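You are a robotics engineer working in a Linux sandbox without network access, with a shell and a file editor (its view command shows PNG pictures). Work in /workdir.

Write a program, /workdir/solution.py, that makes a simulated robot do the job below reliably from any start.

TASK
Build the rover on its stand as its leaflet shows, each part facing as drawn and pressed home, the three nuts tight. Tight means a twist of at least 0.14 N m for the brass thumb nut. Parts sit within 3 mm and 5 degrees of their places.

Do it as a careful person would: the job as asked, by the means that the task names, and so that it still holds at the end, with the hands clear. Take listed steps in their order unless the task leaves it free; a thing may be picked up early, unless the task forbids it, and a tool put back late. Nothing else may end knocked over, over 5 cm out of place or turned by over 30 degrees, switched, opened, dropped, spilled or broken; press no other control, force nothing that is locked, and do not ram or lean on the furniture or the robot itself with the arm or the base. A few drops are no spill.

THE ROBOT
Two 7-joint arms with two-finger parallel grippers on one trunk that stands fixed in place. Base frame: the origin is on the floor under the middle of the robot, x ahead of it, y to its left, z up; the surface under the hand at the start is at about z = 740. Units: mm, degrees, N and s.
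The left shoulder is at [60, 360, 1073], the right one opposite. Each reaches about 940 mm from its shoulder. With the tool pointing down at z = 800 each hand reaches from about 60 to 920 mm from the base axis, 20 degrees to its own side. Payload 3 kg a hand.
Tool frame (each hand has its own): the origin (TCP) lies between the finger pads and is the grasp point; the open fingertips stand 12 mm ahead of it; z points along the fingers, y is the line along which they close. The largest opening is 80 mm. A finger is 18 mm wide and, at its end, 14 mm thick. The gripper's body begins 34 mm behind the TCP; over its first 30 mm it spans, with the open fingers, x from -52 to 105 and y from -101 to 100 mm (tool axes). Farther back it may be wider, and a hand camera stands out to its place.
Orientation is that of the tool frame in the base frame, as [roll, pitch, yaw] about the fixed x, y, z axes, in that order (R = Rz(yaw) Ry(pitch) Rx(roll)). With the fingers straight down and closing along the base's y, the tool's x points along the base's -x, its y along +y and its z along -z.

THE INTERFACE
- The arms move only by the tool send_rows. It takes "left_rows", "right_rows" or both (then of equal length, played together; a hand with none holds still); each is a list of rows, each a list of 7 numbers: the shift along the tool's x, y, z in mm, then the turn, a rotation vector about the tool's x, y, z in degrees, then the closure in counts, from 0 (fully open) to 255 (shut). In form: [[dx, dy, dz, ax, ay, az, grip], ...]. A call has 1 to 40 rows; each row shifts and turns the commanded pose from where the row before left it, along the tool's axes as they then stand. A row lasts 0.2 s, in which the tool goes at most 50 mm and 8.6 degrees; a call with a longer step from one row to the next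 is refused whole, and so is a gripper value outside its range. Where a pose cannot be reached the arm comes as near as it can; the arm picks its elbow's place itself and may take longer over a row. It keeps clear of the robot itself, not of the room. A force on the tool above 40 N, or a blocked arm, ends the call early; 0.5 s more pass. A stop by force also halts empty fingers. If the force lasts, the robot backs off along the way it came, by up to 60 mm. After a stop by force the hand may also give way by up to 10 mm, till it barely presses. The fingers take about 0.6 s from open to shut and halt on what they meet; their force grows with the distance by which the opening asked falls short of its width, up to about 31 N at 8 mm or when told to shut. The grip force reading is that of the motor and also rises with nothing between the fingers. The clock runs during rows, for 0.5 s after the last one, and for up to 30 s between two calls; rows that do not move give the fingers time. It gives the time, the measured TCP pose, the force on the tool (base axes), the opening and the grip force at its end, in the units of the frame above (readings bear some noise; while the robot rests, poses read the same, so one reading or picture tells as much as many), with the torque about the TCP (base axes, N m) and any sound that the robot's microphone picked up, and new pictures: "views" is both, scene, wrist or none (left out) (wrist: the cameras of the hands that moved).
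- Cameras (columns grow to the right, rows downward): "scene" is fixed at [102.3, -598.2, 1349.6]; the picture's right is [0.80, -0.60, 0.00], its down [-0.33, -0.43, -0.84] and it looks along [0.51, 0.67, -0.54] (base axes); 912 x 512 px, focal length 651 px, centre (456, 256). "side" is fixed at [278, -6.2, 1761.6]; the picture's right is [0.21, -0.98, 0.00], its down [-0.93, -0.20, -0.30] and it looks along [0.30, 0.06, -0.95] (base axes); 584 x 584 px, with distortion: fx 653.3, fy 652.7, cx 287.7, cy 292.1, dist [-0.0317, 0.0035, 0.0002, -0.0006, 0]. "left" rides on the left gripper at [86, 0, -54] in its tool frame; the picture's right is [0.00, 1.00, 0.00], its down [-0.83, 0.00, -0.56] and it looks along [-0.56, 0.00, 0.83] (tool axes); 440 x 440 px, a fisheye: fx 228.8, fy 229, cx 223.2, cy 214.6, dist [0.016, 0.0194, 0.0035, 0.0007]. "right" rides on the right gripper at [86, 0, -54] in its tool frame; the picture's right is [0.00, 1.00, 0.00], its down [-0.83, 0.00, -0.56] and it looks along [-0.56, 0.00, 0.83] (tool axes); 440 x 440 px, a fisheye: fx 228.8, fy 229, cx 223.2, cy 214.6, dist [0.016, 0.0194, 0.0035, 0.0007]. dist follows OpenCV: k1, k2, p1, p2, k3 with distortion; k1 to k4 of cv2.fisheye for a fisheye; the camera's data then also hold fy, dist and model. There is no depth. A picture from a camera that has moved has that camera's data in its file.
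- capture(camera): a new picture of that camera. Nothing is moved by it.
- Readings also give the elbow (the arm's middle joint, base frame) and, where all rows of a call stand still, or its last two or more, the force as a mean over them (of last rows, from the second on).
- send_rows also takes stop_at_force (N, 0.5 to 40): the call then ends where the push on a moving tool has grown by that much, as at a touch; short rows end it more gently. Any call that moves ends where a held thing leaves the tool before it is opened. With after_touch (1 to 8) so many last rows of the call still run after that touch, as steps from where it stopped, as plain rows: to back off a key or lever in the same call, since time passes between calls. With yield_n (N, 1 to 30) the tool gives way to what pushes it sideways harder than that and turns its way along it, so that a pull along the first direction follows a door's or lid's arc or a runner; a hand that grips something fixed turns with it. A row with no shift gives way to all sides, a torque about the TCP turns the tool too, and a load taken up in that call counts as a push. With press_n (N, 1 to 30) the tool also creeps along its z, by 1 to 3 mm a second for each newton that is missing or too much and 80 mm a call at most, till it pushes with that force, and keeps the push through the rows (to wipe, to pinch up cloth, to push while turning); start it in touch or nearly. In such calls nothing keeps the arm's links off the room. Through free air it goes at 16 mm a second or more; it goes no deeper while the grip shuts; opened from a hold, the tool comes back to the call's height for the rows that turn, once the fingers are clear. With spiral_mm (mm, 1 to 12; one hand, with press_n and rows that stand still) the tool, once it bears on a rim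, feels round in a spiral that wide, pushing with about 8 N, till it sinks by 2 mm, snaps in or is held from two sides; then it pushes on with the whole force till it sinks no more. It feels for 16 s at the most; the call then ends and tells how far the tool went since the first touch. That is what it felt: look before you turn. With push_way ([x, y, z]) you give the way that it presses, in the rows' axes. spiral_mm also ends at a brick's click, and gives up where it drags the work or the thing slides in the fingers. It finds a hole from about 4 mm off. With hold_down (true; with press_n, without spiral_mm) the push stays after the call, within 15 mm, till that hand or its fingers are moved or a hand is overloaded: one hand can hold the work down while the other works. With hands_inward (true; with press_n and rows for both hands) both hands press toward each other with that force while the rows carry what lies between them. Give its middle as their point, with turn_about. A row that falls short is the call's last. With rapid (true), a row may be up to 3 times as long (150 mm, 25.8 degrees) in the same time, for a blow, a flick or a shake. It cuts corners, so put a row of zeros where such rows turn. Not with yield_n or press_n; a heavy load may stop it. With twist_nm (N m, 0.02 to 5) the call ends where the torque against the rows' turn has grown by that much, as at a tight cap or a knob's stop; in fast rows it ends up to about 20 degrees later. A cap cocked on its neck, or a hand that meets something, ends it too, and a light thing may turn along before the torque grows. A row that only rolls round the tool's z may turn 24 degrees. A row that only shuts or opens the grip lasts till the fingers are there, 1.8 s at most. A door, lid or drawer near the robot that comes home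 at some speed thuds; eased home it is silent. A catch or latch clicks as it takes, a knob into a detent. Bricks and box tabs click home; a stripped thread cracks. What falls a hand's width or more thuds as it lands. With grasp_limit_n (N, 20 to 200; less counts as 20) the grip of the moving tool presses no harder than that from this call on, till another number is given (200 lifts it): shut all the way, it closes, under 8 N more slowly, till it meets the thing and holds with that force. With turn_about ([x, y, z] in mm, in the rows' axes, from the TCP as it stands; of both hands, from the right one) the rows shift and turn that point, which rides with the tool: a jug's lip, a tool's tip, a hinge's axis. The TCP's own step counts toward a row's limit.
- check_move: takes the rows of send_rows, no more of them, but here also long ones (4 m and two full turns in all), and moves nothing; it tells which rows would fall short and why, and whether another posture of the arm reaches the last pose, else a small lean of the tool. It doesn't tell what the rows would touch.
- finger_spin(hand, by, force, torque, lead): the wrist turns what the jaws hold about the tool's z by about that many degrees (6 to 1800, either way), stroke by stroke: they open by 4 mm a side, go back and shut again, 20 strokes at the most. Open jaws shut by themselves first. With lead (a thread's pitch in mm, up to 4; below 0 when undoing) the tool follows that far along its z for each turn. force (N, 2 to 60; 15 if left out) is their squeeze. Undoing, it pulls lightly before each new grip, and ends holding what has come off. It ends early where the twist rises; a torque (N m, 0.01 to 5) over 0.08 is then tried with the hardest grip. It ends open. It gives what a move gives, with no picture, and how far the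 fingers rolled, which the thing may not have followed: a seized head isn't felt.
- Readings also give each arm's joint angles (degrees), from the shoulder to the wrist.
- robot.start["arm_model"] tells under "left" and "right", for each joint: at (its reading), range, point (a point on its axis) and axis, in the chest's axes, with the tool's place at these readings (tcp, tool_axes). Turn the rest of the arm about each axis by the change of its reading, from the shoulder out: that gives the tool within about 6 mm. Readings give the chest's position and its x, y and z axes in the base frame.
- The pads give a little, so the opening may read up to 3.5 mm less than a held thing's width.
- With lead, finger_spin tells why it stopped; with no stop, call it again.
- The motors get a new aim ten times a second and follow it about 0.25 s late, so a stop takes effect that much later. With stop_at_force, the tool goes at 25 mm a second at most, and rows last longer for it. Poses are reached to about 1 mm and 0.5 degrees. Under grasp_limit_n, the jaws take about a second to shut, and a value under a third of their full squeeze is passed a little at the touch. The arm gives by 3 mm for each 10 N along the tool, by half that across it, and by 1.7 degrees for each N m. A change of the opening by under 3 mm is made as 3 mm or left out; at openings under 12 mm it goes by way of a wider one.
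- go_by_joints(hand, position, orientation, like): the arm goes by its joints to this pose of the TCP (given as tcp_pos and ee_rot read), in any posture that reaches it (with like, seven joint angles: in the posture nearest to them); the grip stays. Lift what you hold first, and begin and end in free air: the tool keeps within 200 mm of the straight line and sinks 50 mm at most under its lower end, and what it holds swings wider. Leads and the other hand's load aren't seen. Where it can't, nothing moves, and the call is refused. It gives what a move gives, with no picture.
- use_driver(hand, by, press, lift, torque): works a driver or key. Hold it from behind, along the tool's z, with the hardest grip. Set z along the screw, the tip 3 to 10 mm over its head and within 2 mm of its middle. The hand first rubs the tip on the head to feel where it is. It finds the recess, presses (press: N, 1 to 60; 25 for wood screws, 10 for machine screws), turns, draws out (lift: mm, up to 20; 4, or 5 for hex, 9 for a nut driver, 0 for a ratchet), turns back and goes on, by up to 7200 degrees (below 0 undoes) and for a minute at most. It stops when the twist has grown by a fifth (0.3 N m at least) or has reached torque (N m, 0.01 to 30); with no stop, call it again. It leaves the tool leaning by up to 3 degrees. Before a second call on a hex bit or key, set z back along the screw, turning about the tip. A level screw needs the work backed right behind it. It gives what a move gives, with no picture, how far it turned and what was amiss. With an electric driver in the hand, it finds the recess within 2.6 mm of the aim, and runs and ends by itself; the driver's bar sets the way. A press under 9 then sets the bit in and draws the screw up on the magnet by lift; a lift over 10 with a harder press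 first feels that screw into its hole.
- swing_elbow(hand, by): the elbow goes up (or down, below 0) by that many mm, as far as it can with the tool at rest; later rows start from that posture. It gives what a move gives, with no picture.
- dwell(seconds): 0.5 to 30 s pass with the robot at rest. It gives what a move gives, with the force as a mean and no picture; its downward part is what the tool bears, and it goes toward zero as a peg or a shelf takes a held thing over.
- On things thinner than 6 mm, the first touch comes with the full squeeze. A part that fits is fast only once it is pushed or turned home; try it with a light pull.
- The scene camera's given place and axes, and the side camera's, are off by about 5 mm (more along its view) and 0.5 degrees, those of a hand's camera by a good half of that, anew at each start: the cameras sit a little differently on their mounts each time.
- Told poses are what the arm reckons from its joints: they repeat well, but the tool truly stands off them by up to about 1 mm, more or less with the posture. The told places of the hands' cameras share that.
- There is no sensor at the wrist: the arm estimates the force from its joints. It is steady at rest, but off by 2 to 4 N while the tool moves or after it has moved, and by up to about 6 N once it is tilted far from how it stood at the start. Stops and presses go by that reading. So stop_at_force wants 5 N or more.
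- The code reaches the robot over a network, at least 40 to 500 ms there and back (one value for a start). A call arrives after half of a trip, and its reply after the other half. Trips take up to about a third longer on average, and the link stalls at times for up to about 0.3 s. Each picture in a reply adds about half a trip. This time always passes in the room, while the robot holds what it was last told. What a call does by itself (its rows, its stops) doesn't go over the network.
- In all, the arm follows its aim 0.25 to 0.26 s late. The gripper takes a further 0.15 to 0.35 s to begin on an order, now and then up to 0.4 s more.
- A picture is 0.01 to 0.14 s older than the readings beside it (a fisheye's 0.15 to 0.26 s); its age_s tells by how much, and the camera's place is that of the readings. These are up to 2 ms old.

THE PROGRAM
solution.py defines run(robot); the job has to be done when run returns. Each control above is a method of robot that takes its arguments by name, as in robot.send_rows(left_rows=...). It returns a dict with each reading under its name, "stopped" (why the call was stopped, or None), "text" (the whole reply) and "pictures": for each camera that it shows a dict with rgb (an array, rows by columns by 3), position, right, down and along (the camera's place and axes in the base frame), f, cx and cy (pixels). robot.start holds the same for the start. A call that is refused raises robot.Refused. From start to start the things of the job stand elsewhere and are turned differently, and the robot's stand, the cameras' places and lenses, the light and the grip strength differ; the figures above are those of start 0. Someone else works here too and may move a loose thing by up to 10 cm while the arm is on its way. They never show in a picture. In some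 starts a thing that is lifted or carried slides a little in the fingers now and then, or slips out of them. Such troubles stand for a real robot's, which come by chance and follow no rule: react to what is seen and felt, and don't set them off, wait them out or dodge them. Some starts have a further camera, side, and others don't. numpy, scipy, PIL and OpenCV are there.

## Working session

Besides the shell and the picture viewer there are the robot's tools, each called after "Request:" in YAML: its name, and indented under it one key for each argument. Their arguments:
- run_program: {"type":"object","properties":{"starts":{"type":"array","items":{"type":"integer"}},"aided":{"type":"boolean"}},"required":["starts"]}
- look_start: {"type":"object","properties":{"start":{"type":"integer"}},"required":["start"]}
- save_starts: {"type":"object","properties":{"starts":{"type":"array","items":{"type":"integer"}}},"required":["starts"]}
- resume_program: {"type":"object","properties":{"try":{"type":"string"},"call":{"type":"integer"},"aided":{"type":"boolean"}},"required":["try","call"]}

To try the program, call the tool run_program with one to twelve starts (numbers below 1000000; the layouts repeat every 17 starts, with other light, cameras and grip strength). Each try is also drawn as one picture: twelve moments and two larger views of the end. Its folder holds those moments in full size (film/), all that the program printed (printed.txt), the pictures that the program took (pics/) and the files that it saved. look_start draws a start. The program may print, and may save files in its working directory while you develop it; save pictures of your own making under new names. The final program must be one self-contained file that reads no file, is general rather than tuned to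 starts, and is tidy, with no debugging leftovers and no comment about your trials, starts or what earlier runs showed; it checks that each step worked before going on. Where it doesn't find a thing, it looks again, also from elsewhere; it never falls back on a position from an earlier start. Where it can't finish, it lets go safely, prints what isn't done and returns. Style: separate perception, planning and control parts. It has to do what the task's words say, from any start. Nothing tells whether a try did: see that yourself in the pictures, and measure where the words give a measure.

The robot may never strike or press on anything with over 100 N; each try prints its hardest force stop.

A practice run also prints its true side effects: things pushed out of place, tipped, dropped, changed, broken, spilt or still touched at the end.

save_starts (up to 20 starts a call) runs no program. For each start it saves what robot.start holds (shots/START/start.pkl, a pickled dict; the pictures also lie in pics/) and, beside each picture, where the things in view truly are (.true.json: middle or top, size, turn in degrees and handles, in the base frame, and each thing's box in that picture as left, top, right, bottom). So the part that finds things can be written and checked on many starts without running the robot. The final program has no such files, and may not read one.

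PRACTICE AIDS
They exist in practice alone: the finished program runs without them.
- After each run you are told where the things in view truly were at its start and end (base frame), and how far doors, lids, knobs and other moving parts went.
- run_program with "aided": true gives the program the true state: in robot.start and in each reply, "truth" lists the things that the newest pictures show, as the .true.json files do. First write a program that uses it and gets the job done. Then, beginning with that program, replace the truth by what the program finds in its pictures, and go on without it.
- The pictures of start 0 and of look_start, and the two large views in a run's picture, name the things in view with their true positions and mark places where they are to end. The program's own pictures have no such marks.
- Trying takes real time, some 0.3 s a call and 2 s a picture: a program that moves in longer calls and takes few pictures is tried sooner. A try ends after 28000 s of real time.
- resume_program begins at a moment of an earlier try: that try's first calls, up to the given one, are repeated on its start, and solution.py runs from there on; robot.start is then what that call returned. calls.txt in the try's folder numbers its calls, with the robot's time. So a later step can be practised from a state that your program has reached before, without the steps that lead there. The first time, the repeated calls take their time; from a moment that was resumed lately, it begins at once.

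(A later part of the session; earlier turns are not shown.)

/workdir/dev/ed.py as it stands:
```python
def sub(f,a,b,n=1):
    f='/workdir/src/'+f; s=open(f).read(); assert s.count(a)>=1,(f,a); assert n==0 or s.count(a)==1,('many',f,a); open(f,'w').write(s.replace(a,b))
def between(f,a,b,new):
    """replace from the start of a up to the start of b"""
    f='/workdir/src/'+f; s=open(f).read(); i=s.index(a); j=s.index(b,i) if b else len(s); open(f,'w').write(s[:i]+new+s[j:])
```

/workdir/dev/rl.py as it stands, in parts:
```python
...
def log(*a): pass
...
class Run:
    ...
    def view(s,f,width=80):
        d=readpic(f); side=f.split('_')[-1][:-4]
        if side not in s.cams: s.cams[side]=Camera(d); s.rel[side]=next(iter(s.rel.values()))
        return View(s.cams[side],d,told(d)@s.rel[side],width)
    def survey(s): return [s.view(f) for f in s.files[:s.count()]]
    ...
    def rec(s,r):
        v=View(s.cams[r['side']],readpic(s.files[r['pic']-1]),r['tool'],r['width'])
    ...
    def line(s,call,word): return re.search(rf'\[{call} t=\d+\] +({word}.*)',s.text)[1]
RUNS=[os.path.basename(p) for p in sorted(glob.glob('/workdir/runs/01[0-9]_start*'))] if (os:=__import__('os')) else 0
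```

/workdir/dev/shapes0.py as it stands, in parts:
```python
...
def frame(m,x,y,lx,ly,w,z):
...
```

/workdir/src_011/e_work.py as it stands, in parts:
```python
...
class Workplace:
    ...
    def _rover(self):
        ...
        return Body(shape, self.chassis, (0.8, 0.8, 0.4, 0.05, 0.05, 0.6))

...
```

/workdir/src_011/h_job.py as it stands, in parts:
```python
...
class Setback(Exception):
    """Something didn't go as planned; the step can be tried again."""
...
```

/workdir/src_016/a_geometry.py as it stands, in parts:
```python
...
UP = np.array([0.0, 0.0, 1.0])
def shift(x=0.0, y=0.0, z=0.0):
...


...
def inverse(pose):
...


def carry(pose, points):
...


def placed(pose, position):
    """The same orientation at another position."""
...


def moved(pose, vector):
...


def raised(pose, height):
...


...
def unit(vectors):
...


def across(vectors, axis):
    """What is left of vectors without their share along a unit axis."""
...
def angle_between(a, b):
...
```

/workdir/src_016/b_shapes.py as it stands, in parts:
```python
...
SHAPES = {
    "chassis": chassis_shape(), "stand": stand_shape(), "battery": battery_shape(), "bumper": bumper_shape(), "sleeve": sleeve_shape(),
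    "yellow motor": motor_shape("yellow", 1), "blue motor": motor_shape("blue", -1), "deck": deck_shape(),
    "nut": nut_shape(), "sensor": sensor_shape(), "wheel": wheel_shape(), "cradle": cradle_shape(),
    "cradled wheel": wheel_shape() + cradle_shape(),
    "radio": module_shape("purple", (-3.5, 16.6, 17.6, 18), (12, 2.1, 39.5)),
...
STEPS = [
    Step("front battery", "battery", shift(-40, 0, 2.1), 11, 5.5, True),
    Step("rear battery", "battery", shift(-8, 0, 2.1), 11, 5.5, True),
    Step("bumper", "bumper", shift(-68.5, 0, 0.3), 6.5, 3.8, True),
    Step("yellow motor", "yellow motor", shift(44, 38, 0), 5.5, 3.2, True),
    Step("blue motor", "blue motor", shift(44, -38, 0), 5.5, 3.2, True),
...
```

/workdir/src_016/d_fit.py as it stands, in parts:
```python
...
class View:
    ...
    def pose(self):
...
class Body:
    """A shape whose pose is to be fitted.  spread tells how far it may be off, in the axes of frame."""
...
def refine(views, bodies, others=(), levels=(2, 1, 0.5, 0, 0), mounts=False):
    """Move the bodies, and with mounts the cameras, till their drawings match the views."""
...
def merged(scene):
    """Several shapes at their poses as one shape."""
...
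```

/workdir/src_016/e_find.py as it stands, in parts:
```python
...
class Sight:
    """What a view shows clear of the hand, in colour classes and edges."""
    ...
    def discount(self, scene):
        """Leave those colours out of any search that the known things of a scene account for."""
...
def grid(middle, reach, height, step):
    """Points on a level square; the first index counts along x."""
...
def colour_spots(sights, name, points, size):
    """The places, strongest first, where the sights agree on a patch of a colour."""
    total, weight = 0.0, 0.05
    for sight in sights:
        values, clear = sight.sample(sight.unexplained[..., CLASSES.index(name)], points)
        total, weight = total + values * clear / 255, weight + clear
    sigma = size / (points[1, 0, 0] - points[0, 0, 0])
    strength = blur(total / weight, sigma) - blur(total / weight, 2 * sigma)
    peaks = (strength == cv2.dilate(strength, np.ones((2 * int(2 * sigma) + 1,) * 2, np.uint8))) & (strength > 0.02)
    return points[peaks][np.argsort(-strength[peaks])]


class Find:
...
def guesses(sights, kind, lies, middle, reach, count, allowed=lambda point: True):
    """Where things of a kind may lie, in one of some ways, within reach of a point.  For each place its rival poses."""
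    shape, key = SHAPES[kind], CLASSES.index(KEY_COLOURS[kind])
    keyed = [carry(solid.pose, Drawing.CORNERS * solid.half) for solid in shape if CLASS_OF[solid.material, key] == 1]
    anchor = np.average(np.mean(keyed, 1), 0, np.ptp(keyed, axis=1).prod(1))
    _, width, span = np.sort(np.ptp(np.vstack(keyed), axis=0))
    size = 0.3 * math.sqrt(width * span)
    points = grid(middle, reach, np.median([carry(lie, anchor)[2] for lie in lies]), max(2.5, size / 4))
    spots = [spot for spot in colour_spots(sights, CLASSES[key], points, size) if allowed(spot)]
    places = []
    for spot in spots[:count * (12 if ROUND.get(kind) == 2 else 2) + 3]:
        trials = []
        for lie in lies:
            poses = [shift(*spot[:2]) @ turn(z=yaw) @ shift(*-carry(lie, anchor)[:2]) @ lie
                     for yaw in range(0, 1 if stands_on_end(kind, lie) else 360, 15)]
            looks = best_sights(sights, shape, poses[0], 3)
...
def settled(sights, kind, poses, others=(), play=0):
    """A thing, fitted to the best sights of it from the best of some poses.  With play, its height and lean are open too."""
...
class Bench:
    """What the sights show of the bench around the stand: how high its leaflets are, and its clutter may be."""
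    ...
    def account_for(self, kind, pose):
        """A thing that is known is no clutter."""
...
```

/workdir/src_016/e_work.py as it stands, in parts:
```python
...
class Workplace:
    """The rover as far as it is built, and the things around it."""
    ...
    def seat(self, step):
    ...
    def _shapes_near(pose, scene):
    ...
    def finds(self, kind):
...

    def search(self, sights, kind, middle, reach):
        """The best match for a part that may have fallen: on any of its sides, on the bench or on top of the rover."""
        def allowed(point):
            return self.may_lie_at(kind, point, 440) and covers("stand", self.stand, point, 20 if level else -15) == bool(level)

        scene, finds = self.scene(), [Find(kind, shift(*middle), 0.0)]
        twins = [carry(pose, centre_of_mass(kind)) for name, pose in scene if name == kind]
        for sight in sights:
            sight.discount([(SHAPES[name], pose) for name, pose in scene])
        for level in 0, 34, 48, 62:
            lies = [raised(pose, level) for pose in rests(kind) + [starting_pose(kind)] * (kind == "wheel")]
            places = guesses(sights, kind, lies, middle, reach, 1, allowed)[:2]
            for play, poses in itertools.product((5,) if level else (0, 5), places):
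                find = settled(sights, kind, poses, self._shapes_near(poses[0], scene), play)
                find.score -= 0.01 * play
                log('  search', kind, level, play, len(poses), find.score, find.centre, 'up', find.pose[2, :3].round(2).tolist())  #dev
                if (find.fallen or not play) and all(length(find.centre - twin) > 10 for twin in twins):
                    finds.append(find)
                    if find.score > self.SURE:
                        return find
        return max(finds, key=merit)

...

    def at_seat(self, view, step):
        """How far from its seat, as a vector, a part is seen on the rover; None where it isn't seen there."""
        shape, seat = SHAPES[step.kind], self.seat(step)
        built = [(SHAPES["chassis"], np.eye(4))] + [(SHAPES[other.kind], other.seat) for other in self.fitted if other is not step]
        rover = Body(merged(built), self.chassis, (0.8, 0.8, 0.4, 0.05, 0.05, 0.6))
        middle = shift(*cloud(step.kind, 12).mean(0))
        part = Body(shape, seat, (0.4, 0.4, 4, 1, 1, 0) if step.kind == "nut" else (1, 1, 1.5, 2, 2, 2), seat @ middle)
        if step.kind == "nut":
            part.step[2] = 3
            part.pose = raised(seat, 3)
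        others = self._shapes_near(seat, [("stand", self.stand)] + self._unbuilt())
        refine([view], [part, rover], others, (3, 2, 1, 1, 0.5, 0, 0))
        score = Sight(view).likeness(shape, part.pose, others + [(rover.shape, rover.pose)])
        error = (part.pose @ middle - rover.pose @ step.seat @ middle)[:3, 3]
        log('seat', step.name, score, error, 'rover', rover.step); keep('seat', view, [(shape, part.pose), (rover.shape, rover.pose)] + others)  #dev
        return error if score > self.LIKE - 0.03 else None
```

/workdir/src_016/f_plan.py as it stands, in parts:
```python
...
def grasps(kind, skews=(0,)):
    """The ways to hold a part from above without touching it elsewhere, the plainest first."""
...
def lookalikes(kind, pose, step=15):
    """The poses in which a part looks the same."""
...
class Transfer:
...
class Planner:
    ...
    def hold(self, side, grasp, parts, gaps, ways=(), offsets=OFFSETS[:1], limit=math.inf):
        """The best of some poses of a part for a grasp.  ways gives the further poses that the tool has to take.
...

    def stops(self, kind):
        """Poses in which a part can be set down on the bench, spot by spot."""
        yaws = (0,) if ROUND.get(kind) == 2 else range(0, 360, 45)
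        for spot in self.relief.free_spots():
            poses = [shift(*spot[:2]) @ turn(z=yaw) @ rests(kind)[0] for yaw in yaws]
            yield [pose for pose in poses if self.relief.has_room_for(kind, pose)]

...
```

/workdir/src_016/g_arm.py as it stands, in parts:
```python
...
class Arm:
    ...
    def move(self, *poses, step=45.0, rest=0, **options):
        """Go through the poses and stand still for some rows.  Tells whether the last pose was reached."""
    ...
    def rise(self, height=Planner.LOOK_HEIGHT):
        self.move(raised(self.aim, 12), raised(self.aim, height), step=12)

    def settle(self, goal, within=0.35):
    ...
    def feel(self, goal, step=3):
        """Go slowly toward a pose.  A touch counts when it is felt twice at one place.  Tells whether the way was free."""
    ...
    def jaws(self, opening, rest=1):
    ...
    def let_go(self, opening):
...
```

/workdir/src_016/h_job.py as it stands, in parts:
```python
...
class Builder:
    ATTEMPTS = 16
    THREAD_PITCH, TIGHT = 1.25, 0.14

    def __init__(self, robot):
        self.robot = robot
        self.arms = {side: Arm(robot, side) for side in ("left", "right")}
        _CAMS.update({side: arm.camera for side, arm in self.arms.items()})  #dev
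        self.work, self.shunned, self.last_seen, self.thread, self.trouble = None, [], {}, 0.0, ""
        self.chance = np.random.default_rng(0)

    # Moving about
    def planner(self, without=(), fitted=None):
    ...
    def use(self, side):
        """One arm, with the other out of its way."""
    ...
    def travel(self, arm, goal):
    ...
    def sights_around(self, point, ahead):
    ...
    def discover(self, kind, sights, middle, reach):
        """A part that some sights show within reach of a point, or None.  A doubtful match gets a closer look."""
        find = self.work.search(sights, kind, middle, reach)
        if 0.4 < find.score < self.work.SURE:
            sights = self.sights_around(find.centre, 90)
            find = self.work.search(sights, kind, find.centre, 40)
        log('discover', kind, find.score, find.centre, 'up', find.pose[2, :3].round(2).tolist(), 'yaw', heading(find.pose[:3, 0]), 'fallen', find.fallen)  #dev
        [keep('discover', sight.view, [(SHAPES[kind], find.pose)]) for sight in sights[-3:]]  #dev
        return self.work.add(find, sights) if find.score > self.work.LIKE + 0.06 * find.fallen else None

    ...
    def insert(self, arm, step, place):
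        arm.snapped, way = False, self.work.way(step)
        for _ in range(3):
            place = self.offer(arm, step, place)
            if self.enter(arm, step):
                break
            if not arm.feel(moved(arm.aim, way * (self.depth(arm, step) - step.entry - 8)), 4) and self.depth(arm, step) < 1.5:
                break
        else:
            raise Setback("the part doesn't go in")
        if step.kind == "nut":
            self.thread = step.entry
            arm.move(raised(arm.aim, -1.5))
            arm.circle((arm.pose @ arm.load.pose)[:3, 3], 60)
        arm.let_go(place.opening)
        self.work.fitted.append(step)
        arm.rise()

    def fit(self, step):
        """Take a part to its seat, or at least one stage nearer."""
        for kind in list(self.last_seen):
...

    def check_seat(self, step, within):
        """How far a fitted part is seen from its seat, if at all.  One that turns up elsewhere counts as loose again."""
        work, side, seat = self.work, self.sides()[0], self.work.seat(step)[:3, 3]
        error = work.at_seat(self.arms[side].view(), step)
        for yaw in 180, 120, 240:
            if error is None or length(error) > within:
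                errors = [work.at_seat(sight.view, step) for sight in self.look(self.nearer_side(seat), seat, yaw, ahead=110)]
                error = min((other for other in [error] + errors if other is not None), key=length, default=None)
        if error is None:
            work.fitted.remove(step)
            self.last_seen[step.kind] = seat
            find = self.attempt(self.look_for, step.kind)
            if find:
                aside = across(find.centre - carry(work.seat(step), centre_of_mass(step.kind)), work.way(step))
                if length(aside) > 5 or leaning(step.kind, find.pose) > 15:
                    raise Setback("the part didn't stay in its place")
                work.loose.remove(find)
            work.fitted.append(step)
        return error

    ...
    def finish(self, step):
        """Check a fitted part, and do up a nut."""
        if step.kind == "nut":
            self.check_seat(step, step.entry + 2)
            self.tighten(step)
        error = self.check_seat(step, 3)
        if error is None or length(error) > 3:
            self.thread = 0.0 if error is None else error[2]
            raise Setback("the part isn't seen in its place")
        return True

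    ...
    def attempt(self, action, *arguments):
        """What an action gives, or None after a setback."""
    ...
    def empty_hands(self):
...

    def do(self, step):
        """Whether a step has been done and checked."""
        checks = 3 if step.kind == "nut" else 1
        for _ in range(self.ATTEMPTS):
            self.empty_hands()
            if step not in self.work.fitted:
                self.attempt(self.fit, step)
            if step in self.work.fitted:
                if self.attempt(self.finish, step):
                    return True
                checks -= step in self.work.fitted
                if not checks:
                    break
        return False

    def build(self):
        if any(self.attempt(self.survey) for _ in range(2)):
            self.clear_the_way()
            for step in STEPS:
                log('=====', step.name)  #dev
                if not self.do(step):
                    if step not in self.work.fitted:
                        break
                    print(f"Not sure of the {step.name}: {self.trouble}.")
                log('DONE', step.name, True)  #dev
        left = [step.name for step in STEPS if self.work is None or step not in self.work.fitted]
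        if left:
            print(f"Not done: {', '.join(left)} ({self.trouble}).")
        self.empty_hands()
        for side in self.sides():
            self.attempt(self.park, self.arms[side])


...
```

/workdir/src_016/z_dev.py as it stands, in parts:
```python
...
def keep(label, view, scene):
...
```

View /workdir/pics/m.png

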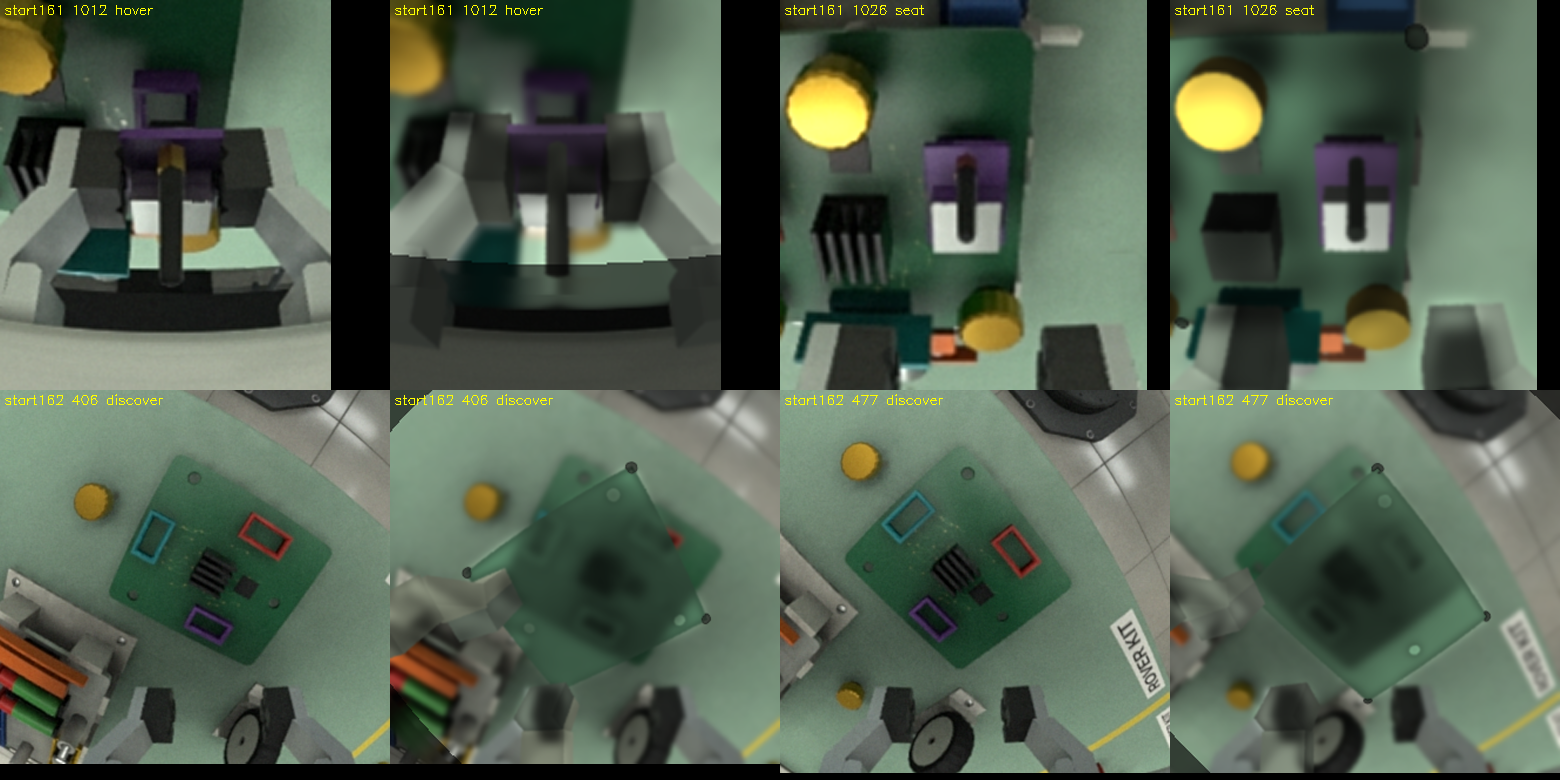

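```bash
cd /workdir; cat > /tmp/e.py <<'E'
exec(open('/workdir/dev/ed.py').read())
sub('e_find.py','points = grid(middle, reach, np.median','points = grid(middle, max(reach, 4 * size), np.median')
sub('e_work.py','''    def search(self, sights, kind, middle, reach):
        """The best match for a part that may have fallen: on any of its sides, on the bench or on top of the rover."""''','''    def search(self, sights, kind, middle, reach, hunch=None):
        """The best match for a part that may have fallen: on any of its sides, on the bench or on top of the rover."""''')
sub('e_work.py','''        for sight in sights:
            sight.discount(''','''        if hunch:
            finds.append(settled(sights, kind, [hunch.pose], self._shapes_near(hunch.pose, scene), 5 * hunch.fallen))
            log('  hunch', kind, finds[-1].score, finds[-1].centre)  #dev
            finds[-1].score -= 0.05 * hunch.fallen
            if finds[-1].score > self.SURE:
                return finds[-1]
        for sight in sights:
            sight.discount(''')
sub('h_job.py','find = self.work.search(sights, kind, find.centre, 40)','find = self.work.search(sights, kind, find.centre, 40, find)')
sub('g_arm.py','''        self.move(raised(self.aim, 12), raised(self.aim, height), step=12)
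''','''        """Go up; empty fingers first slide off along their pads."""
        clear = moved(self.aim, 12 * (UP if self.load else unit(across(UP, self.aim[:3, 1]))))
        self.move(clear, raised(clear, height - 12), step=12)
''')
sub('h_job.py','''        self.work.fitted.append(step)
        arm.rise()
''','''        self.work.fitted.append(step)
        if step.kind == "wheel":
            arm.move(moved(arm.aim, -way * (step.entry + 8)), step=7)
        arm.rise()
''')
E
python3 /tmp/e.py; cat dev/rl.py; cat dev/t_stuck.py | head -30; cat /tmp/rand1.txt
```

```text
"""offline access to the pictures of a full run"""
exec(open('/workdir/dev/lib.py').read())
def log(*a): pass
def keep(*a): pass
def records(run):
    f=open(f'/workdir/runs/{run}/views.pkl','rb'); out=[]
    while True:
        try: out.append(pickle.load(f))
        except EOFError: return out
def told(d):
    T=shift(*d['position']); T[:3,:3]=Rotation.from_matrix(np.array([d['right'],d['down'],d['along']]).T).as_matrix(); return T
class Run:
    def __init__(s,name):
        s.name=name; s.start=int(name.split('start')[1]); s.dir=f'/workdir/runs/{name}'
        s.files=sorted((f for f in glob.glob(s.dir+'/pics/*.png') if '/000_' not in f),key=lambda f:int(f.split('/')[-1].split('_')[0]))
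        s.R=records(name); s.cams={}; s.rel={}; s.text=open(s.dir+'/log.txt').read()
        for r in s.R:
            if r['side'] not in s.cams:
                d=readpic(s.files[r['pic']-1]); c=s.cams[r['side']]=Camera(d); c.mount=r['mount']; c.bench=r['bench']; s.rel[r['side']]=inverse(told(d))@r['tool']
        m=re.search(r'\[(\d+) t=\d+\] chassis \[([-\d. ]+)\] stand \[([-\d. ]+)\]',s.text); s.survey_end=int(m[1])
        s.chassis,s.stand=(nudge(np.array(m[k].split(),float)) for k in(2,3))
    def num(s,f): return int(f.split('/')[-1].split('_')[0])
    def view(s,f,width=80):
        d=readpic(f); side=f.split('_')[-1][:-4]
        if side not in s.cams: s.cams[side]=Camera(d); s.rel[side]=next(iter(s.rel.values()))
        return View(s.cams[side],d,told(d)@s.rel[side],width)
    def survey(s): return [s.view(f) for f in s.files[:s.count()]]
    def count(s): return s.survey_end-len({int(m) for m in re.findall(r'\[(\d+) t=\d+\]    \. ',s.text) if int(m)<=s.survey_end})
    def rec(s,r):
        v=View(s.cams[r['side']],readpic(s.files[r['pic']-1]),r['tool'],r['width'])
        return v,[([Solid(MATERIALS[m],p,h,ro) for m,p,h,ro in shape],pose) for shape,pose in r['scene']]
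    def line(s,call,word): return re.search(rf'\[{call} t=\d+\] +({word}.*)',s.text)[1]
RUNS=[os.path.basename(p) for p in sorted(glob.glob('/workdir/runs/01[0-9]_start*'))] if (os:=__import__('os')) else 0
exec(open('/workdir/dev/rl.py').read())
start=pickle.load(open('/workdir/shots/2/start.pkl','rb')); LK={s:Linkage(start,s) for s in('left','right')}
def state(name,nfit):
    R=Run(name); V=R.survey()[-12:]; S=[Sight(v) for v in V]
    W=Workplace.__new__(Workplace); W.chassis,W.stand=R.chassis,R.stand; W.bench=Bench(S,W.stand[:3,3]); W.bench.account_for('stand',W.stand)
    W.fitted,W.loose,W.cradles,W.impostors=[],[],[],[]; W.take_stock(S,350); W.fitted=STEPS[:nfit]
    return R,W
for name,nfit,call,gone in (('013_start134',9,534,(788,-200)),('013_start136',3,459,(613,308)),('013_start142',14,1187,(715,-360))):
    R,W=state(name,nfit); recs=[r for r in R.R if r['label']=='discover' and r['call']==call]
    kind=STEPS[nfit].kind; left={s.kind for s in STEPS[nfit:]}
    W.loose=[f for f in W.loose if f.kind in left and length(f.pose[:2,3]-gone)>15]
    SS=[Sight(R.view(R.files[recs[0]['pic']-1-k])) for k in range(3)]; [W.bench.trim(s) for s in SS]
    find=W.add(Find(kind,recs[0]['scene'][0][1],.9),[]); t=time.time()
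    picks=Planner(LK,Relief(W.bench,W.scene())).picks(kind,find.pose); tr=Planner(LK,Relief(W.bench,W.scene([find]))).righting(kind,picks)
    print(name,kind,find.centre,len(picks),tr.cost,[(f.kind,f.pose[:2,3].round()) for f in W.loose if apart(f.pose,find.pose)[0]<130],f'{time.time()-t:.0f}s')
    if picks: p=picks[0]; print('  ',p.cost,p.side,p.grasp.width,p.pick.opening,yaw_and_lean(p.pick.tool))
    print('   leaflet foot',[int(np.argmax(W.bench.leaflets[:,W.bench.cell(find.centre+(0,d,0))[1]]>0)*2+W.bench.middle[0]-520) for d in(-40,0,40)])
5 [ 780. -120.] FAIL  ~ ~ ~ STUCK driver@[107. 135.] 34s
6 [730. -70.] ok ~ 12s
7 [780. -70.] ok ~ ~ ~ ~ nut@[  93. -107.] 6/5 26s
8 [780. -20.] ok ~ driver@[-213.  -23.] 8/0 ~ 31s
9 [ 730. -120.] ok ~ ~ 11s
10 [ 780. -120.] ok ~ ~ ~ ~ ~ ~ wheel@[-75. 165.] 7/0 11s
11 [680.  30.] ok ~ 8s
```

```bash
cd /workdir; cat > dev/t_hunch.py <<'E'
exec(open('/workdir/dev/rl.py').read())
def log(*a):
    if 'search' in a[0] or 'hunch' in a[0]: print(*[np.round(x,2) if isinstance(x,(float,np.ndarray)) else x for x in a])
def state(name,nfit):
    R=Run(name); V=R.survey()[-12:]; S=[Sight(v) for v in V]
    W=Workplace.__new__(Workplace); W.chassis,W.stand=R.chassis,R.stand; W.bench=Bench(S,W.stand[:3,3]); W.bench.account_for('stand',W.stand)
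    W.fitted,W.loose,W.cradles,W.impostors=STEPS[:nfit],[],[],[]
    return R,W
R,W=state('016_start162',8)
for call in 406,477,543:
    recs=[r for r in R.R if r['label']=='discover' and r['call']==call]
    SS=[Sight(R.view(R.files[recs[0]['pic']-1-k])) for k in range(3)]
    f=W.search(SS,'deck',np.array([609.7,108.2,743.7]),40); print('no hunch',f.score,f.centre)
    g=W.search(SS,'deck',f.centre,40,Find('deck',f.pose@shift(1,1,0),.8)); print('hunch',g.score,g.centre)
E
python3 dev/t_hunch.py
```

```text
  search deck 0 0 1 0.88 [609.85 108.27 743.68] up [0.0, -0.0, 1.0]
no hunch 0.8814755519852042 [609.85 108.27 743.68]
  hunch deck 0.88 [609.85 108.27 743.68]
hunch 0.8813706813380122 [609.85 108.27 743.68]
  search deck 0 0 1 0.88 [609.77 108.15 743.68] up [0.0, -0.0, 1.0]
  search deck 0 5 1 0.88 [609.73 108.32 744.64] up [0.01, -0.0, 1.0]
no hunch 0.8796048408744355 [609.77 108.15 743.68]
  hunch deck 0.88 [609.75 108.15 743.68]
  search deck 0 0 1 0.88 [609.77 108.15 743.68] up [0.0, -0.0, 1.0]
  search deck 0 5 1 0.88 [609.73 108.32 744.64] up [0.01, -0.0, 1.0]
hunch 0.879536540924164 [609.77 108.15 743.68]
  search deck 0 0 1 0.88 [609.71 108.25 743.68] up [0.0, -0.0, 1.0]
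  search deck 0 5 1 0.89 [609.61 108.36 745.02] up [0.01, -0.0, 1.0]
no hunch 0.8793900267889114 [609.71 108.25 743.68]
  hunch deck 0.88 [609.7  108.26 743.68]
  search deck 0 0 1 0.88 [609.7  108.25 743.68] up [0.0, -0.0, 1.0]
  search deck 0 5 1 0.89 [609.61 108.37 745.02] up [0.01, -0.0, 1.0]
hunch 0.8794966108473545 [609.7  108.26 743.68]
```

```bash
cd /workdir; sed -n 1,161p src/d_fit.py | grep -n "class Body" ; sed -n '/^class Body/,/^def slide_between/p' src/d_fit.py; cat src/z_dev.py; cat dev/x_drop.py
```

```text
68:class Body:
class Body:
    """A shape whose pose is to be fitted.  spread tells how far it may be off, in the axes of frame."""

    def __init__(self, shape, pose, spread, frame=None):
        self.shape, self.pose, self.spread = shape, pose, np.maximum(spread, 1e-3)
        self.frame = pose if frame is None else frame
        self.in_frame = inverse(self.frame) @ pose
        self.step = np.zeros(6)


def body_equations(view, comparison, points, moving, frame):
    """Normal equations for a body and for the camera.  The body's size in the picture tells little of its distance."""
    seen = points[moving]
    receding = np.broadcast_to(seen.mean(0) * 2 / math.sqrt(len(seen)), seen.shape)[..., None]
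    motion = np.dstack([rigid_motion(seen, frame), -rigid_motion(seen, np.eye(4)), receding])
    square, push = (term / 0.2 ** 2 for term in comparison.equations(view.lens, points, moving, motion))
    share = square[:12, 12] / (square[12, 12] + 1)
    return square[:12, :12] - np.outer(share, square[12, :12]), push[:12] - share * push[12]


def refine(views, bodies, others=(), levels=(2, 1, 0.5, 0, 0), mounts=False):
    """Move the bodies, and with mounts the cameras, till their drawings match the views."""
    cameras = list({id(view.camera): view.camera for view in views}.values()) if mounts else []
    spread = [body.spread for body in bodies] + [(3, 3, 6, 0.4, 0.4, 0.4)] * len(cameras)
    spread = np.concatenate(spread + [(0.25, 0.25, 0.25, 0.08, 0.08, 0.08) if len(views) > 1 else (1e-3,) * 6] * len(views))
    state = np.concatenate([body.step for body in bodies] + [camera.mount for camera in cameras] + [np.zeros(6 * len(views))])
    blocks = state.reshape(-1, 6)
    for softness in levels:
        normal, pull = np.diag(spread ** -2.0), -state / spread ** 2
        for number, view in enumerate(views, len(bodies) + len(cameras)):
            back = inverse(view.pose @ nudge(blocks[number]))
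            scene = [(shape, back @ pose) for shape, pose in [(body.shape, body.pose) for body in bodies] + [view.fingers, *others]]
            window = window_around(view.lens, scene[:len(bodies)], 8 + 3 * int(softness))
            if window is None:
                continue
            drawing = Drawing(view.lens, scene, window, 1 if softness >= 1 else 2)
            comparison = Comparison(view, drawing, softness)
            face, points = drawing.foremost(2 + int(1.5 * softness))
            for index, body in enumerate(bodies):
                moving = (drawing.owner[face] == index) & (comparison.weight > 0)
                if moving.sum() < 20:
                    continue
                frame = back @ body.frame @ shift(*body.step[:3])
                square, push = body_equations(view, comparison, points, moving, frame)
                spreading = np.zeros((12, len(state)))
                spreading[:6, 6 * index:6 * index + 6] = spreading[6:, 6 * number:6 * number + 6] = np.eye(6)
                if mounts:
                    column = 6 * (len(bodies) + cameras.index(view.camera))
                    spreading[6:, column:column + 6] = np.eye(6)
                normal += spreading.T @ square @ spreading
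                pull += spreading.T @ push
        state += np.linalg.solve(normal, pull) * 1.35
        for body, step in zip(bodies, blocks):
            body.step, body.pose = step.copy(), body.frame @ nudge(step) @ body.in_frame
        for camera, mount in zip(cameras, blocks[len(bodies):]):
            camera.mount = mount.copy()
    return bodies[0].pose


def slide_between(before, after, shape, pose):
import os, pickle, re, time
np.set_printoptions(suppress=True, linewidth=220, precision=1)
START = int((re.findall(r'start(\d+)', os.getcwd()) or [0])[-1])
_LOG = [None, 0, 0.0]
def log(*a):
    if _LOG[0] is None: _LOG[0] = open('log.txt', 'a')
    print(f'[{_LOG[1]} t={_LOG[2]:.0f}]', *[f'{x:.2f}' if isinstance(x, float) else x for x in a], file=_LOG[0], flush=True)
def log_call(arm, n, options, distance, angle):
    _LOG[1] += 1; _LOG[2] = arm.reply['t']
    heard = re.findall('heard.*', arm.reply['text'])
    opts = {k: v for k, v in options.items() if k != 'push_way'}
    log('   .', arm.side[0], f'n={n}', opts or '', arm.pose[:3, 3], f'yaw={yaw_and_lean(arm.pose)[0]:.0f} err={distance:.1f}/{angle:.1f} w={arm.width}', 'F', arm.force,
        'T', arm.torque.round(2).tolist(), 'q', np.round(arm.joints).astype(int), (arm.reply['stopped'] or '')[:130], *heard)
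_PIC = [0]
def count_picture():
    _PIC[0] += 1; _LOG[1] += 1
def keep(label, view, scene):
    side = 'left' if view.camera is _CAMS.get('left') else 'right'
    rec = dict(label=label, pic=_PIC[0], call=_LOG[1], side=side, tool=view.tool, width=view.width, mount=view.camera.mount, bench=view.camera.bench,
               scene=[([(s.material, s.pose, s.half, s.round) for s in shape], pose) for shape, pose in scene])
    pickle.dump(rec, open('views.pkl', 'ab')); log('    pic', _PIC[0], label)
_CAMS = {}
_rng = np.random.default_rng(START)
_done = set()
_insert = Builder.insert
def _dropping_insert(self, arm, step, place):
    fresh = step.name not in _done
    _done.add(step.name)
    if fresh and START % 2 == 0 and _rng.random() < (0.25 if step.kind in ('sleeve', 'nut') else 0.45):
        goal = place.part @ inverse(arm.load.pose)
        poses = sum(self.legs(arm, moved(goal, -self.work.way(step) * (step.entry + 14))), [])
        n = int(len(poses) * 0.9 * _rng.random() ** 2)
        arm.move(*poses[:n + 1])
        tilt = _rng.uniform(-35, 35) * (step.kind not in ('deck', 'wheel'))
        arm.move(raised(arm.aim, 8) @ turn(y=tilt))
        log('DROP', step.name, (arm.pose @ arm.load.pose)[:3, 3], 'tilt', tilt); print('drop', step.name)
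        arm.opening = min(80, arm.width + 12); arm.move(rest=2)
        arm.move(raised(arm.aim, 25))
        arm.opening = 0; arm.move(rest=5)
    _insert(self, arm, step, place)
Builder.insert = _dropping_insert
```

```bash
cd /workdir; cat > dev/t_rover.py <<'E'
exec(open('/workdir/dev/rl.py').read())
def rover(R,views,fitted):
    built=[(SHAPES['chassis'],np.eye(4))]+[(SHAPES[s.kind],s.seat) for s in fitted]
    b=Body(merged(built),R.chassis,(3,3,3,3,3,3)); refine(views,[b],[(SHAPES['stand'],R.stand)],(3,3,2,2,1,1,.5,.5,0))
    corners=np.array([(x,y,0) for x in(-80,80) for y in(-51,51)],float)
    d=carry(b.pose,corners)-carry(R.chassis,corners); return b.step,d[:,2],np.linalg.norm(d[:,:2],axis=1).max()
R=Run('016_start155'); t=time.time()
print(rover(R,[R.rec(r)[0] for r in R.R if r['call'] in(1176,1180,1184)],STEPS[:16]),time.time()-t)
for name in RUNS:
    if name[:3] in('016','014'):
        R=Run(name); seats=[(r,R.line(r['call'],'seat')) for r in R.R if r['label']=='seat']
        for names,n in ((('sensor','driver','radio'),13),(('yellow','blue','rear sl'),4)):
            V=[R.rec([r for r,l in seats if l.startswith('seat '+k)][0])[0] for k in names if any(l.startswith('seat '+k) for r,l in seats)]
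            if len(V)==3: print(name,n,*rover(R,V,STEPS[:n]))
E
python3 dev/t_rover.py 2>&1 | cut -c1-130
```

```text
(array([-0.35,  0.35,  3.61,  3.91, -0.06, -0.65]), array([0.07, 7.03, 0.19, 7.15]), np.float64(1.6719839672166477)) 1.87760496139
014_start143 13 [-0.38  0.3   1.54  0.03 -0.48  0.02] [0.84 0.89 2.18 2.23] 0.5082785896080932
014_start143 4 [-0.32 -0.09  1.38  0.1   0.2  -0.2 ] [1.57 1.75 1.   1.19] 0.6207721793965375
014_start144 4 [-0.26  0.29  1.05 -0.42  0.23  0.07] [1.74 1.   1.09 0.35] 0.4998395004590271
014_start145 13 [-0.55 -0.23 -0.63 -0.05  0.16 -0.02] [-0.36 -0.45 -0.81 -0.89] 0.6236681686784625
014_start145 4 [-0.85 -0.43 -1.61 -0.37 -0.67 -0.09] [-2.21 -2.87 -0.35 -1.01] 1.0834423258866448
014_start146 13 [-0.41 -0.04  0.68  0.   -0.03 -0.13] [0.63 0.64 0.73 0.73] 0.5669934581688006
014_start146 4 [ 0.08 -0.58  0.85  0.15  0.42  0.06] [1.31 1.57 0.14 0.4 ] 0.680199433682108
014_start147 13 [-0.17 -0.27  0.33 -0.06 -0.08 -0.42] [0.27 0.17 0.49 0.38] 1.0198881712815902
014_start147 4 [-0.47 -0.07  0.34 -0.23  0.29 -0.25] [ 0.96  0.54  0.14 -0.28] 0.8141633687067363
014_start148 13 [ 0.57  0.88  0.45  0.1  -0.23  0.06] [0.04 0.22 0.67 0.86] 1.1505338274036805
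014_start148 4 [ 0.24  0.49  0.05  0.22 -0.04  0.03] [-0.21  0.19 -0.1   0.3 ] 0.5983419784791593
014_start149 13 [ 0.08 -0.26  1.67  0.1   0.   -0.14] [1.58 1.76 1.58 1.76] 0.49915704212136863
014_start149 4 [-0.08 -0.08  1.41 -0.59  0.25 -0.02] [2.28 1.23 1.59 0.53] 0.1372270113861265
014_start150 4 [ 0.49 -1.13  2.34 -0.03  0.2  -0.1 ] [2.64 2.59 2.09 2.04] 1.3948133631229058
014_start151 13 [ 0.02  0.51  1.17 -0.15 -0.15 -0.15] [1.1  0.84 1.51 1.25] 0.7433687988765628
014_start151 4 [-0.14 -0.51  1.2  -0.11  0.09  0.04] [1.42 1.23 1.16 0.97] 0.591268561021973
014_start152 4 [ 0.15 -0.16 -1.37 -0.28  0.19 -0.22] [-0.85 -1.36 -1.38 -1.89] 0.5862756511340397
014_start153 13 [-0.11 -0.07  2.5  -0.   -0.32 -0.35] [2.05 2.04 2.96 2.95] 0.7015826659738034
014_start153 4 [-0.15  0.    0.5  -0.56  0.16 -0.12] [ 1.22  0.22  0.78 -0.22] 0.30910437737671775
014_start154 4 [-0.23  0.81 -0.07 -0.12  0.42  0.24] [ 0.63  0.41 -0.56 -0.77] 1.229271675133599
016_start155 13 [-0.36 -0.34  0.75  0.03 -0.06 -0.1 ] [0.64 0.7  0.81 0.87] 0.6453829145940939
016_start155 4 [ 0.03 -0.56  0.79 -0.49 -0.73  0.23] [ 0.21 -0.67  2.25  1.38] 0.9039725126465578
016_start156 13 [ 0.06  0.39  0.62  0.05 -0.09 -0.43] [0.44 0.54 0.71 0.8 ] 1.0818169629273073
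016_start156 4 [ 0.01 -0.04  0.84 -0.06 -0.04 -0.06] [0.84 0.73 0.95 0.84] 0.13011907735782907
016_start157 13 [ 0.28 -0.25  3.46  0.06 -0.54 -0.13] [2.64 2.76 4.15 4.27] 0.5874096931004535
016_start157 4 [ 0.01  0.95 -0.72  0.05  0.28  0.03] [-0.38 -0.29 -1.16 -1.06] 0.9948352104510909
016_start158 13 [ 0.13  0.2   1.05  0.17 -0.32 -0.38] [0.44 0.74 1.35 1.65] 0.8655849858946664
016_start158 4 [0.23 0.18 1.59 0.11 0.21 0.06] [1.78 1.97 1.2  1.39] 0.3796339698223042
016_start159 13 [-0.14 -0.14  0.23 -0.39 -0.11 -0.01] [ 0.42 -0.27  0.73  0.04] 0.21670827776490903
016_start159 4 [ 0.58 -0.46  1.05 -0.38  0.07  0.11] [1.49 0.81 1.3  0.62] 0.9210834913286164
016_start160 13 [ 0.61  0.58  2.72  0.23 -0.36 -0.29] [2.01 2.42 3.02 3.42] 1.312413680906675
016_start160 4 [-0.17 -0.31  1.14 -0.04  0.35  0.01] [1.66 1.6  0.68 0.61] 0.369712701560727
016_start161 13 [ 0.52  0.02  1.25 -0.23  0.29 -0.24] [1.85 1.44 1.05 0.64] 0.8212466264372913
016_start161 4 [ 0.13 -0.23  0.53 -0.64  0.33 -0.25] [ 1.57  0.42  0.65 -0.5 ] 0.6808090458736775
016_start162 4 [-0.95 -1.   -1.22 -0.38 -0.39  0.14] [-1.43 -2.11 -0.33 -1.01] 1.6078238792438155
016_start163 13 [ 0.28  0.8   0.54  0.   -0.31  0.01] [0.11 0.12 0.97 0.97] 0.8744581256625602
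016_start163 4 [-0.    0.55 -0.82  0.02  0.4   0.02] [-0.28 -0.25 -1.39 -1.35] 0.5786782403799178
016_start164 13 [-0.11  0.09  0.18 -0.04 -0.17 -0.05] [-0.02 -0.1   0.46  0.38] 0.22419913508406505
016_start164 4 [-0.34  0.01 -0.14 -0.19  0.14 -0.16] [ 0.23 -0.12 -0.15 -0.5 ] 0.5289759108470433
016_start165 13 [-0.39 -1.1   2.65  0.02 -0.24 -0.11] [2.3  2.34 2.97 3.01] 1.347557216682706
016_start165 4 [-0.68 -0.46  0.73  0.05  0.08 -0.32] [0.8  0.88 0.57 0.65] 1.3141871890770704
016_start166 13 [ 0.16 -0.49  2.61 -0.14  0.09 -0.11] [2.86 2.6  2.61 2.36] 0.6877111871691676
016_start166 4 [-0.42  0.23  0.67 -0.85  0.07  0.23] [ 1.52  0.01  1.33 -0.18] 0.8363028446794895
```

```bash
cd /workdir; cat > dev/t_rover1.py <<'E'
exec(open('/workdir/dev/t_rover.py').read().split("R=Run('016_start155')")[0])
names=[s.name for s in STEPS]; allt={}
for name in ['014_start148','016_start155','016_start156','016_start157','016_start160','016_start165','016_start166','014_start153','014_start145']:
    R=Run(name); out=[]
    for r in R.R:
        if r['label']=='seat':
            l=R.line(r['call'],'seat'); n=[i for i,k in enumerate(names) if l.startswith('seat '+k)][0]
            st,dz,dxy=rover(R,[R.rec(r)[0]],STEPS[:n+1]); out.append(f'{n}:{np.hypot(st[3],st[4]):.1f}')
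    print(name,' '.join(out),flush=True)
E
time python3 dev/t_rover1.py 2>&1 | cut -c1-230; cat /tmp/rand1.txt | tail -n +8
```

```text
014_start148 0:0.2 1:0.2 2:0.7 3:0.2 4:0.9 5:0.2 6:0.6 7:0.4 8:0.1 9:0.2 9:0.3 10:0.7 10:0.7 11:0.6 11:0.6 12:0.3 13:0.7 14:0.8 15:1.6 16:0.9
016_start155 0:0.1 1:0.1 2:0.1 3:0.7 4:0.2 5:0.6 6:0.7 7:0.5 8:0.3 9:0.3 9:0.4 10:0.1 10:0.6 11:0.4 11:0.4 12:0.2 13:0.2 14:0.3 15:0.9 15:3.5 15:4.0 15:4.1 16:5.0
016_start156 0:0.0 1:0.3 2:0.5 3:0.0 4:0.4 5:0.2 6:0.5 7:0.4 8:0.4 9:0.4 9:0.4 10:0.5 10:0.4 11:0.2 11:0.4 12:0.1 13:0.4 14:0.2 15:1.3 16:0.8
016_start157 0:0.3 1:0.3 2:0.6 3:0.4 4:1.0 5:0.9 5:0.2 6:0.7 7:0.5 8:0.2 9:0.6 9:0.7 10:0.9 10:0.6 11:0.4 11:0.5 12:0.4 12:0.5 13:0.7 14:0.8 15:1.1 16:1.2
016_start160 0:0.1 1:0.2 2:0.4 3:0.9 4:0.7 5:0.6 6:0.7 7:0.2 8:0.5 9:1.3 9:0.3 10:0.7 10:0.3 11:0.2 11:0.4 12:0.1 13:0.4 14:0.5 15:1.1 16:0.9
016_start165 0:0.2 1:0.2 2:0.6 3:0.1 4:1.2 5:0.2 6:0.5 7:0.5 8:0.5 9:0.0 9:0.5 10:0.5 10:0.4 11:0.4 11:0.5 12:0.3 13:0.3 14:0.3 15:1.1 16:0.9
016_start166 0:0.3 1:0.0 2:0.5 3:0.6 4:1.4 5:0.9 6:0.8 7:0.7 8:0.5 9:0.8 9:0.5 10:0.3 10:0.7 11:0.0 11:0.2 12:0.1 13:0.1 14:0.2 15:0.9 16:0.7
014_start153 0:0.0 1:0.1 2:0.1 3:0.6 4:0.4 5:0.6 6:0.5 7:0.3 8:0.3 9:0.7 9:0.6 10:0.4 10:0.5 11:0.3 11:0.4 12:0.3 13:0.4 14:0.5 15:1.3 16:0.6
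014_start145 0:0.1 1:0.1 2:0.3 3:0.4 4:0.5 5:0.3 6:0.8 7:0.5 8:0.2 9:0.3 9:0.3 10:0.3 10:0.3 11:0.2 11:0.3 12:0.2 13:0.1 14:0.2 15:1.1 16:0.8
12 [730. -20.] ok ~ ~ 9s
13 [ 780. -120.] ok nut@[ 92. 115.] 20/10 rough ~ ~ ~ ~ ~ ~ wheel@[-75. 165.] 7/0 41s
14 [ 680. -120.] ok ~ ~ 12s
15 [780. -70.] ok driver@[ 75. -94.] 8/4 ~ ~ ~ ~ ~ 21s
16 [730. -70.] ok ~ ~ ~ ~ 8s
17 [ 780. -120.] ok ~ deck@[ 70. 220.] 14/0 rough ~ deck@[-10. 240.] 10/8 wheel@[-75. 165.] 7/0 12s
18 [780. -20.] ok ~ driver@[-166.  -74.] 9/4 72s
19 [730. -20.] ok ~ 37s
20 [780. -20.] ok ~ bumper@[ 58. -89.] 6/5 ~ ~ driver@[-204. -112.] 8/0 29s
21 [ 680. -120.] ok ~ 77s
real	1m49.739s
user	3m24.658s
sys	0m0.830s
```

```bash
cd /workdir; cat > /tmp/e.py <<'E'
exec(open('/workdir/dev/ed.py').read())
sub('e_work.py','''    def at_seat(self, view, step):''','''    def _rover(self, without=None):
        return merged([(SHAPES["chassis"], np.eye(4))] + [(SHAPES[step.kind], step.seat) for step in self.fitted if step is not without])

    def rover_shift(self, sights):
        """How the rover has moved on its stand, as a change in the base frame."""
        rover, others = Body(self._rover(), self.chassis, (3,) * 6), [(SHAPES["stand"], self.stand)]
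        refine([sight.view for sight in sights], [rover], others, (3, 3, 2, 2, 1, 1, 0.5, 0.5, 0))
        log('rover shift', rover.step); [keep('rover', sight.view, [(rover.shape, rover.pose)] + others) for sight in sights[:1]]  #dev
        return rover.pose @ inverse(self.chassis)

    def at_seat(self, view, step):''')
sub('e_work.py','''        built = [(SHAPES["chassis"], np.eye(4))] + [(SHAPES[other.kind], other.seat) for other in self.fitted if other is not step]
        rover = Body(merged(built), self.chassis,''','''        rover = Body(self._rover(step), self.chassis,''')
sub('f_plan.py','''    def stops(self, kind):''','''    def grip(self, kind, seat):
        """The best way to take hold of a fitted part."""
        best, seats = Transfer(math.inf), lookalikes(kind, seat)
        for grasp, side in itertools.product(grasps(kind), self.linkages):
            if grasp.cost < best.cost:
                pick = self.hold(side, grasp, seats, self.PICK_GAPS, limit=best.cost - grasp.cost)
                best = min(best, Transfer(grasp.cost + pick.cost, side, grasp, pick), key=price)
        return best

    def stops(self, kind):''')
sub('h_job.py','''        self.chance = np.random.default_rng(0)
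''','''        self.chance, self.jolted = np.random.default_rng(0), False
''')
sub('h_job.py','''        else:
            raise Setback("the part doesn't go in")
''','''        else:
            self.jolted = True
            raise Setback("the part doesn't go in")
''')
sub('h_job.py','''        if step.kind == "wheel":
            arm.move(moved(arm.aim, -way * (step.entry + 8)), step=7)
''','''        if step.kind == "wheel":
            self.jolted = True
            arm.move(moved(arm.aim, -way * (step.entry + 8)), step=7)
''')
sub('h_job.py','''    def check_seat(self, step, within):''','''    def reseat(self):
        """Where the rover rides on the stand's tabs, ease it back in, holding it by the part that was fitted last."""
        work, self.jolted = self.work, False
        for step in work.fitted[-1:] * 4:
            change = work.rover_shift(self.sights_around(work.chassis[:3, 3], 130))
            if angle_between(change[:3, 2], UP) < 1.5:
                return
            grip = self.planner(fitted=work.fitted[:-1]).grip(step.kind, work.seat(step))
            log('reseat', step.name, grip.cost)  #dev
            if grip.cost == math.inf:
                return
            arm, tool, downhill = self.use(grip.side), grip.pick.tool, unit(across(change[:3, 2], UP))
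            arm.opening = grip.pick.opening
            self.travel(arm, raised(change @ tool, 40))
            if arm.feel(change @ tool, 4):
                arm.jaws(0, 2)
                arm.move(placed(arm.aim, np.r_[(tool[:3, 3] + (change @ tool - tool)[2, 3] * UP + 2 * downhill)]), step=1, rest=1)
                arm.move(moved(tool, downhill - UP), tool, step=1.5, rest=1)
                arm.let_go(grip.pick.opening)
            arm.rise()

    def check_seat(self, step, within):''')
sub('h_job.py','''            self.thread = 0.0 if error is None else error[2]
''','''            self.thread, self.jolted = 0.0 if error is None else error[2], True
''')
between('h_job.py','    def do(self, step):','    def build(self):','''    def do(self, step):
        """Whether a step has been done and checked."""
        checks = 3 if step.kind == "nut" else 2
        for _ in range(self.ATTEMPTS):
            self.empty_hands()
            if self.jolted:
                self.attempt(self.reseat)
            if step not in self.work.fitted:
                self.attempt(self.fit, step)
            elif self.attempt(self.finish, step):
                return True
            elif step in self.work.fitted:
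                checks -= 1
                if not checks:
                    break
        return False

''')
sub('h_job.py','ATTEMPTS = 16','ATTEMPTS = 20')
E
python3 /tmp/e.py; cat dev/ed.py; grep -n "def build" -B4 src/h_job.py; cat src/a_geometry.py | sed -n 1,112p | grep -A6 "^def placed\|^def moved\|^def spun\|^def raised\|^def apart"
```

```text
def sub(f,a,b,n=1):
    f='/workdir/src/'+f; s=open(f).read(); assert s.count(a)>=1,(f,a); assert n==0 or s.count(a)==1,('many',f,a); open(f,'w').write(s.replace(a,b))
def between(f,a,b,new):
    """replace from the start of a up to the start of b"""
    f='/workdir/src/'+f; s=open(f).read(); i=s.index(a); j=s.index(b,i) if b else len(s); open(f,'w').write(s[:i]+new+s[j:])
503-                if not checks:
504-                    break
505-        return False
506-
507:    def build(self):
def placed(pose, position):
    """The same orientation at another position."""
    out = pose.copy()
    out[:3, 3] = position
    return out


def moved(pose, vector):
    return placed(pose, pose[:3, 3] + vector)


def raised(pose, height):
    return moved(pose, height * UP)


def spun(pose, point, angle):
    """A pose turned about the upright line through a point."""
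    return shift(*point) @ turn(z=angle) @ shift(*-np.asarray(point)) @ pose


def apart(a, b):
    """The distance and the angle between two poses."""
    way = six(inverse(a) @ b)
    return length(way[:3]), length(way[3:])


def heading(vector):
```

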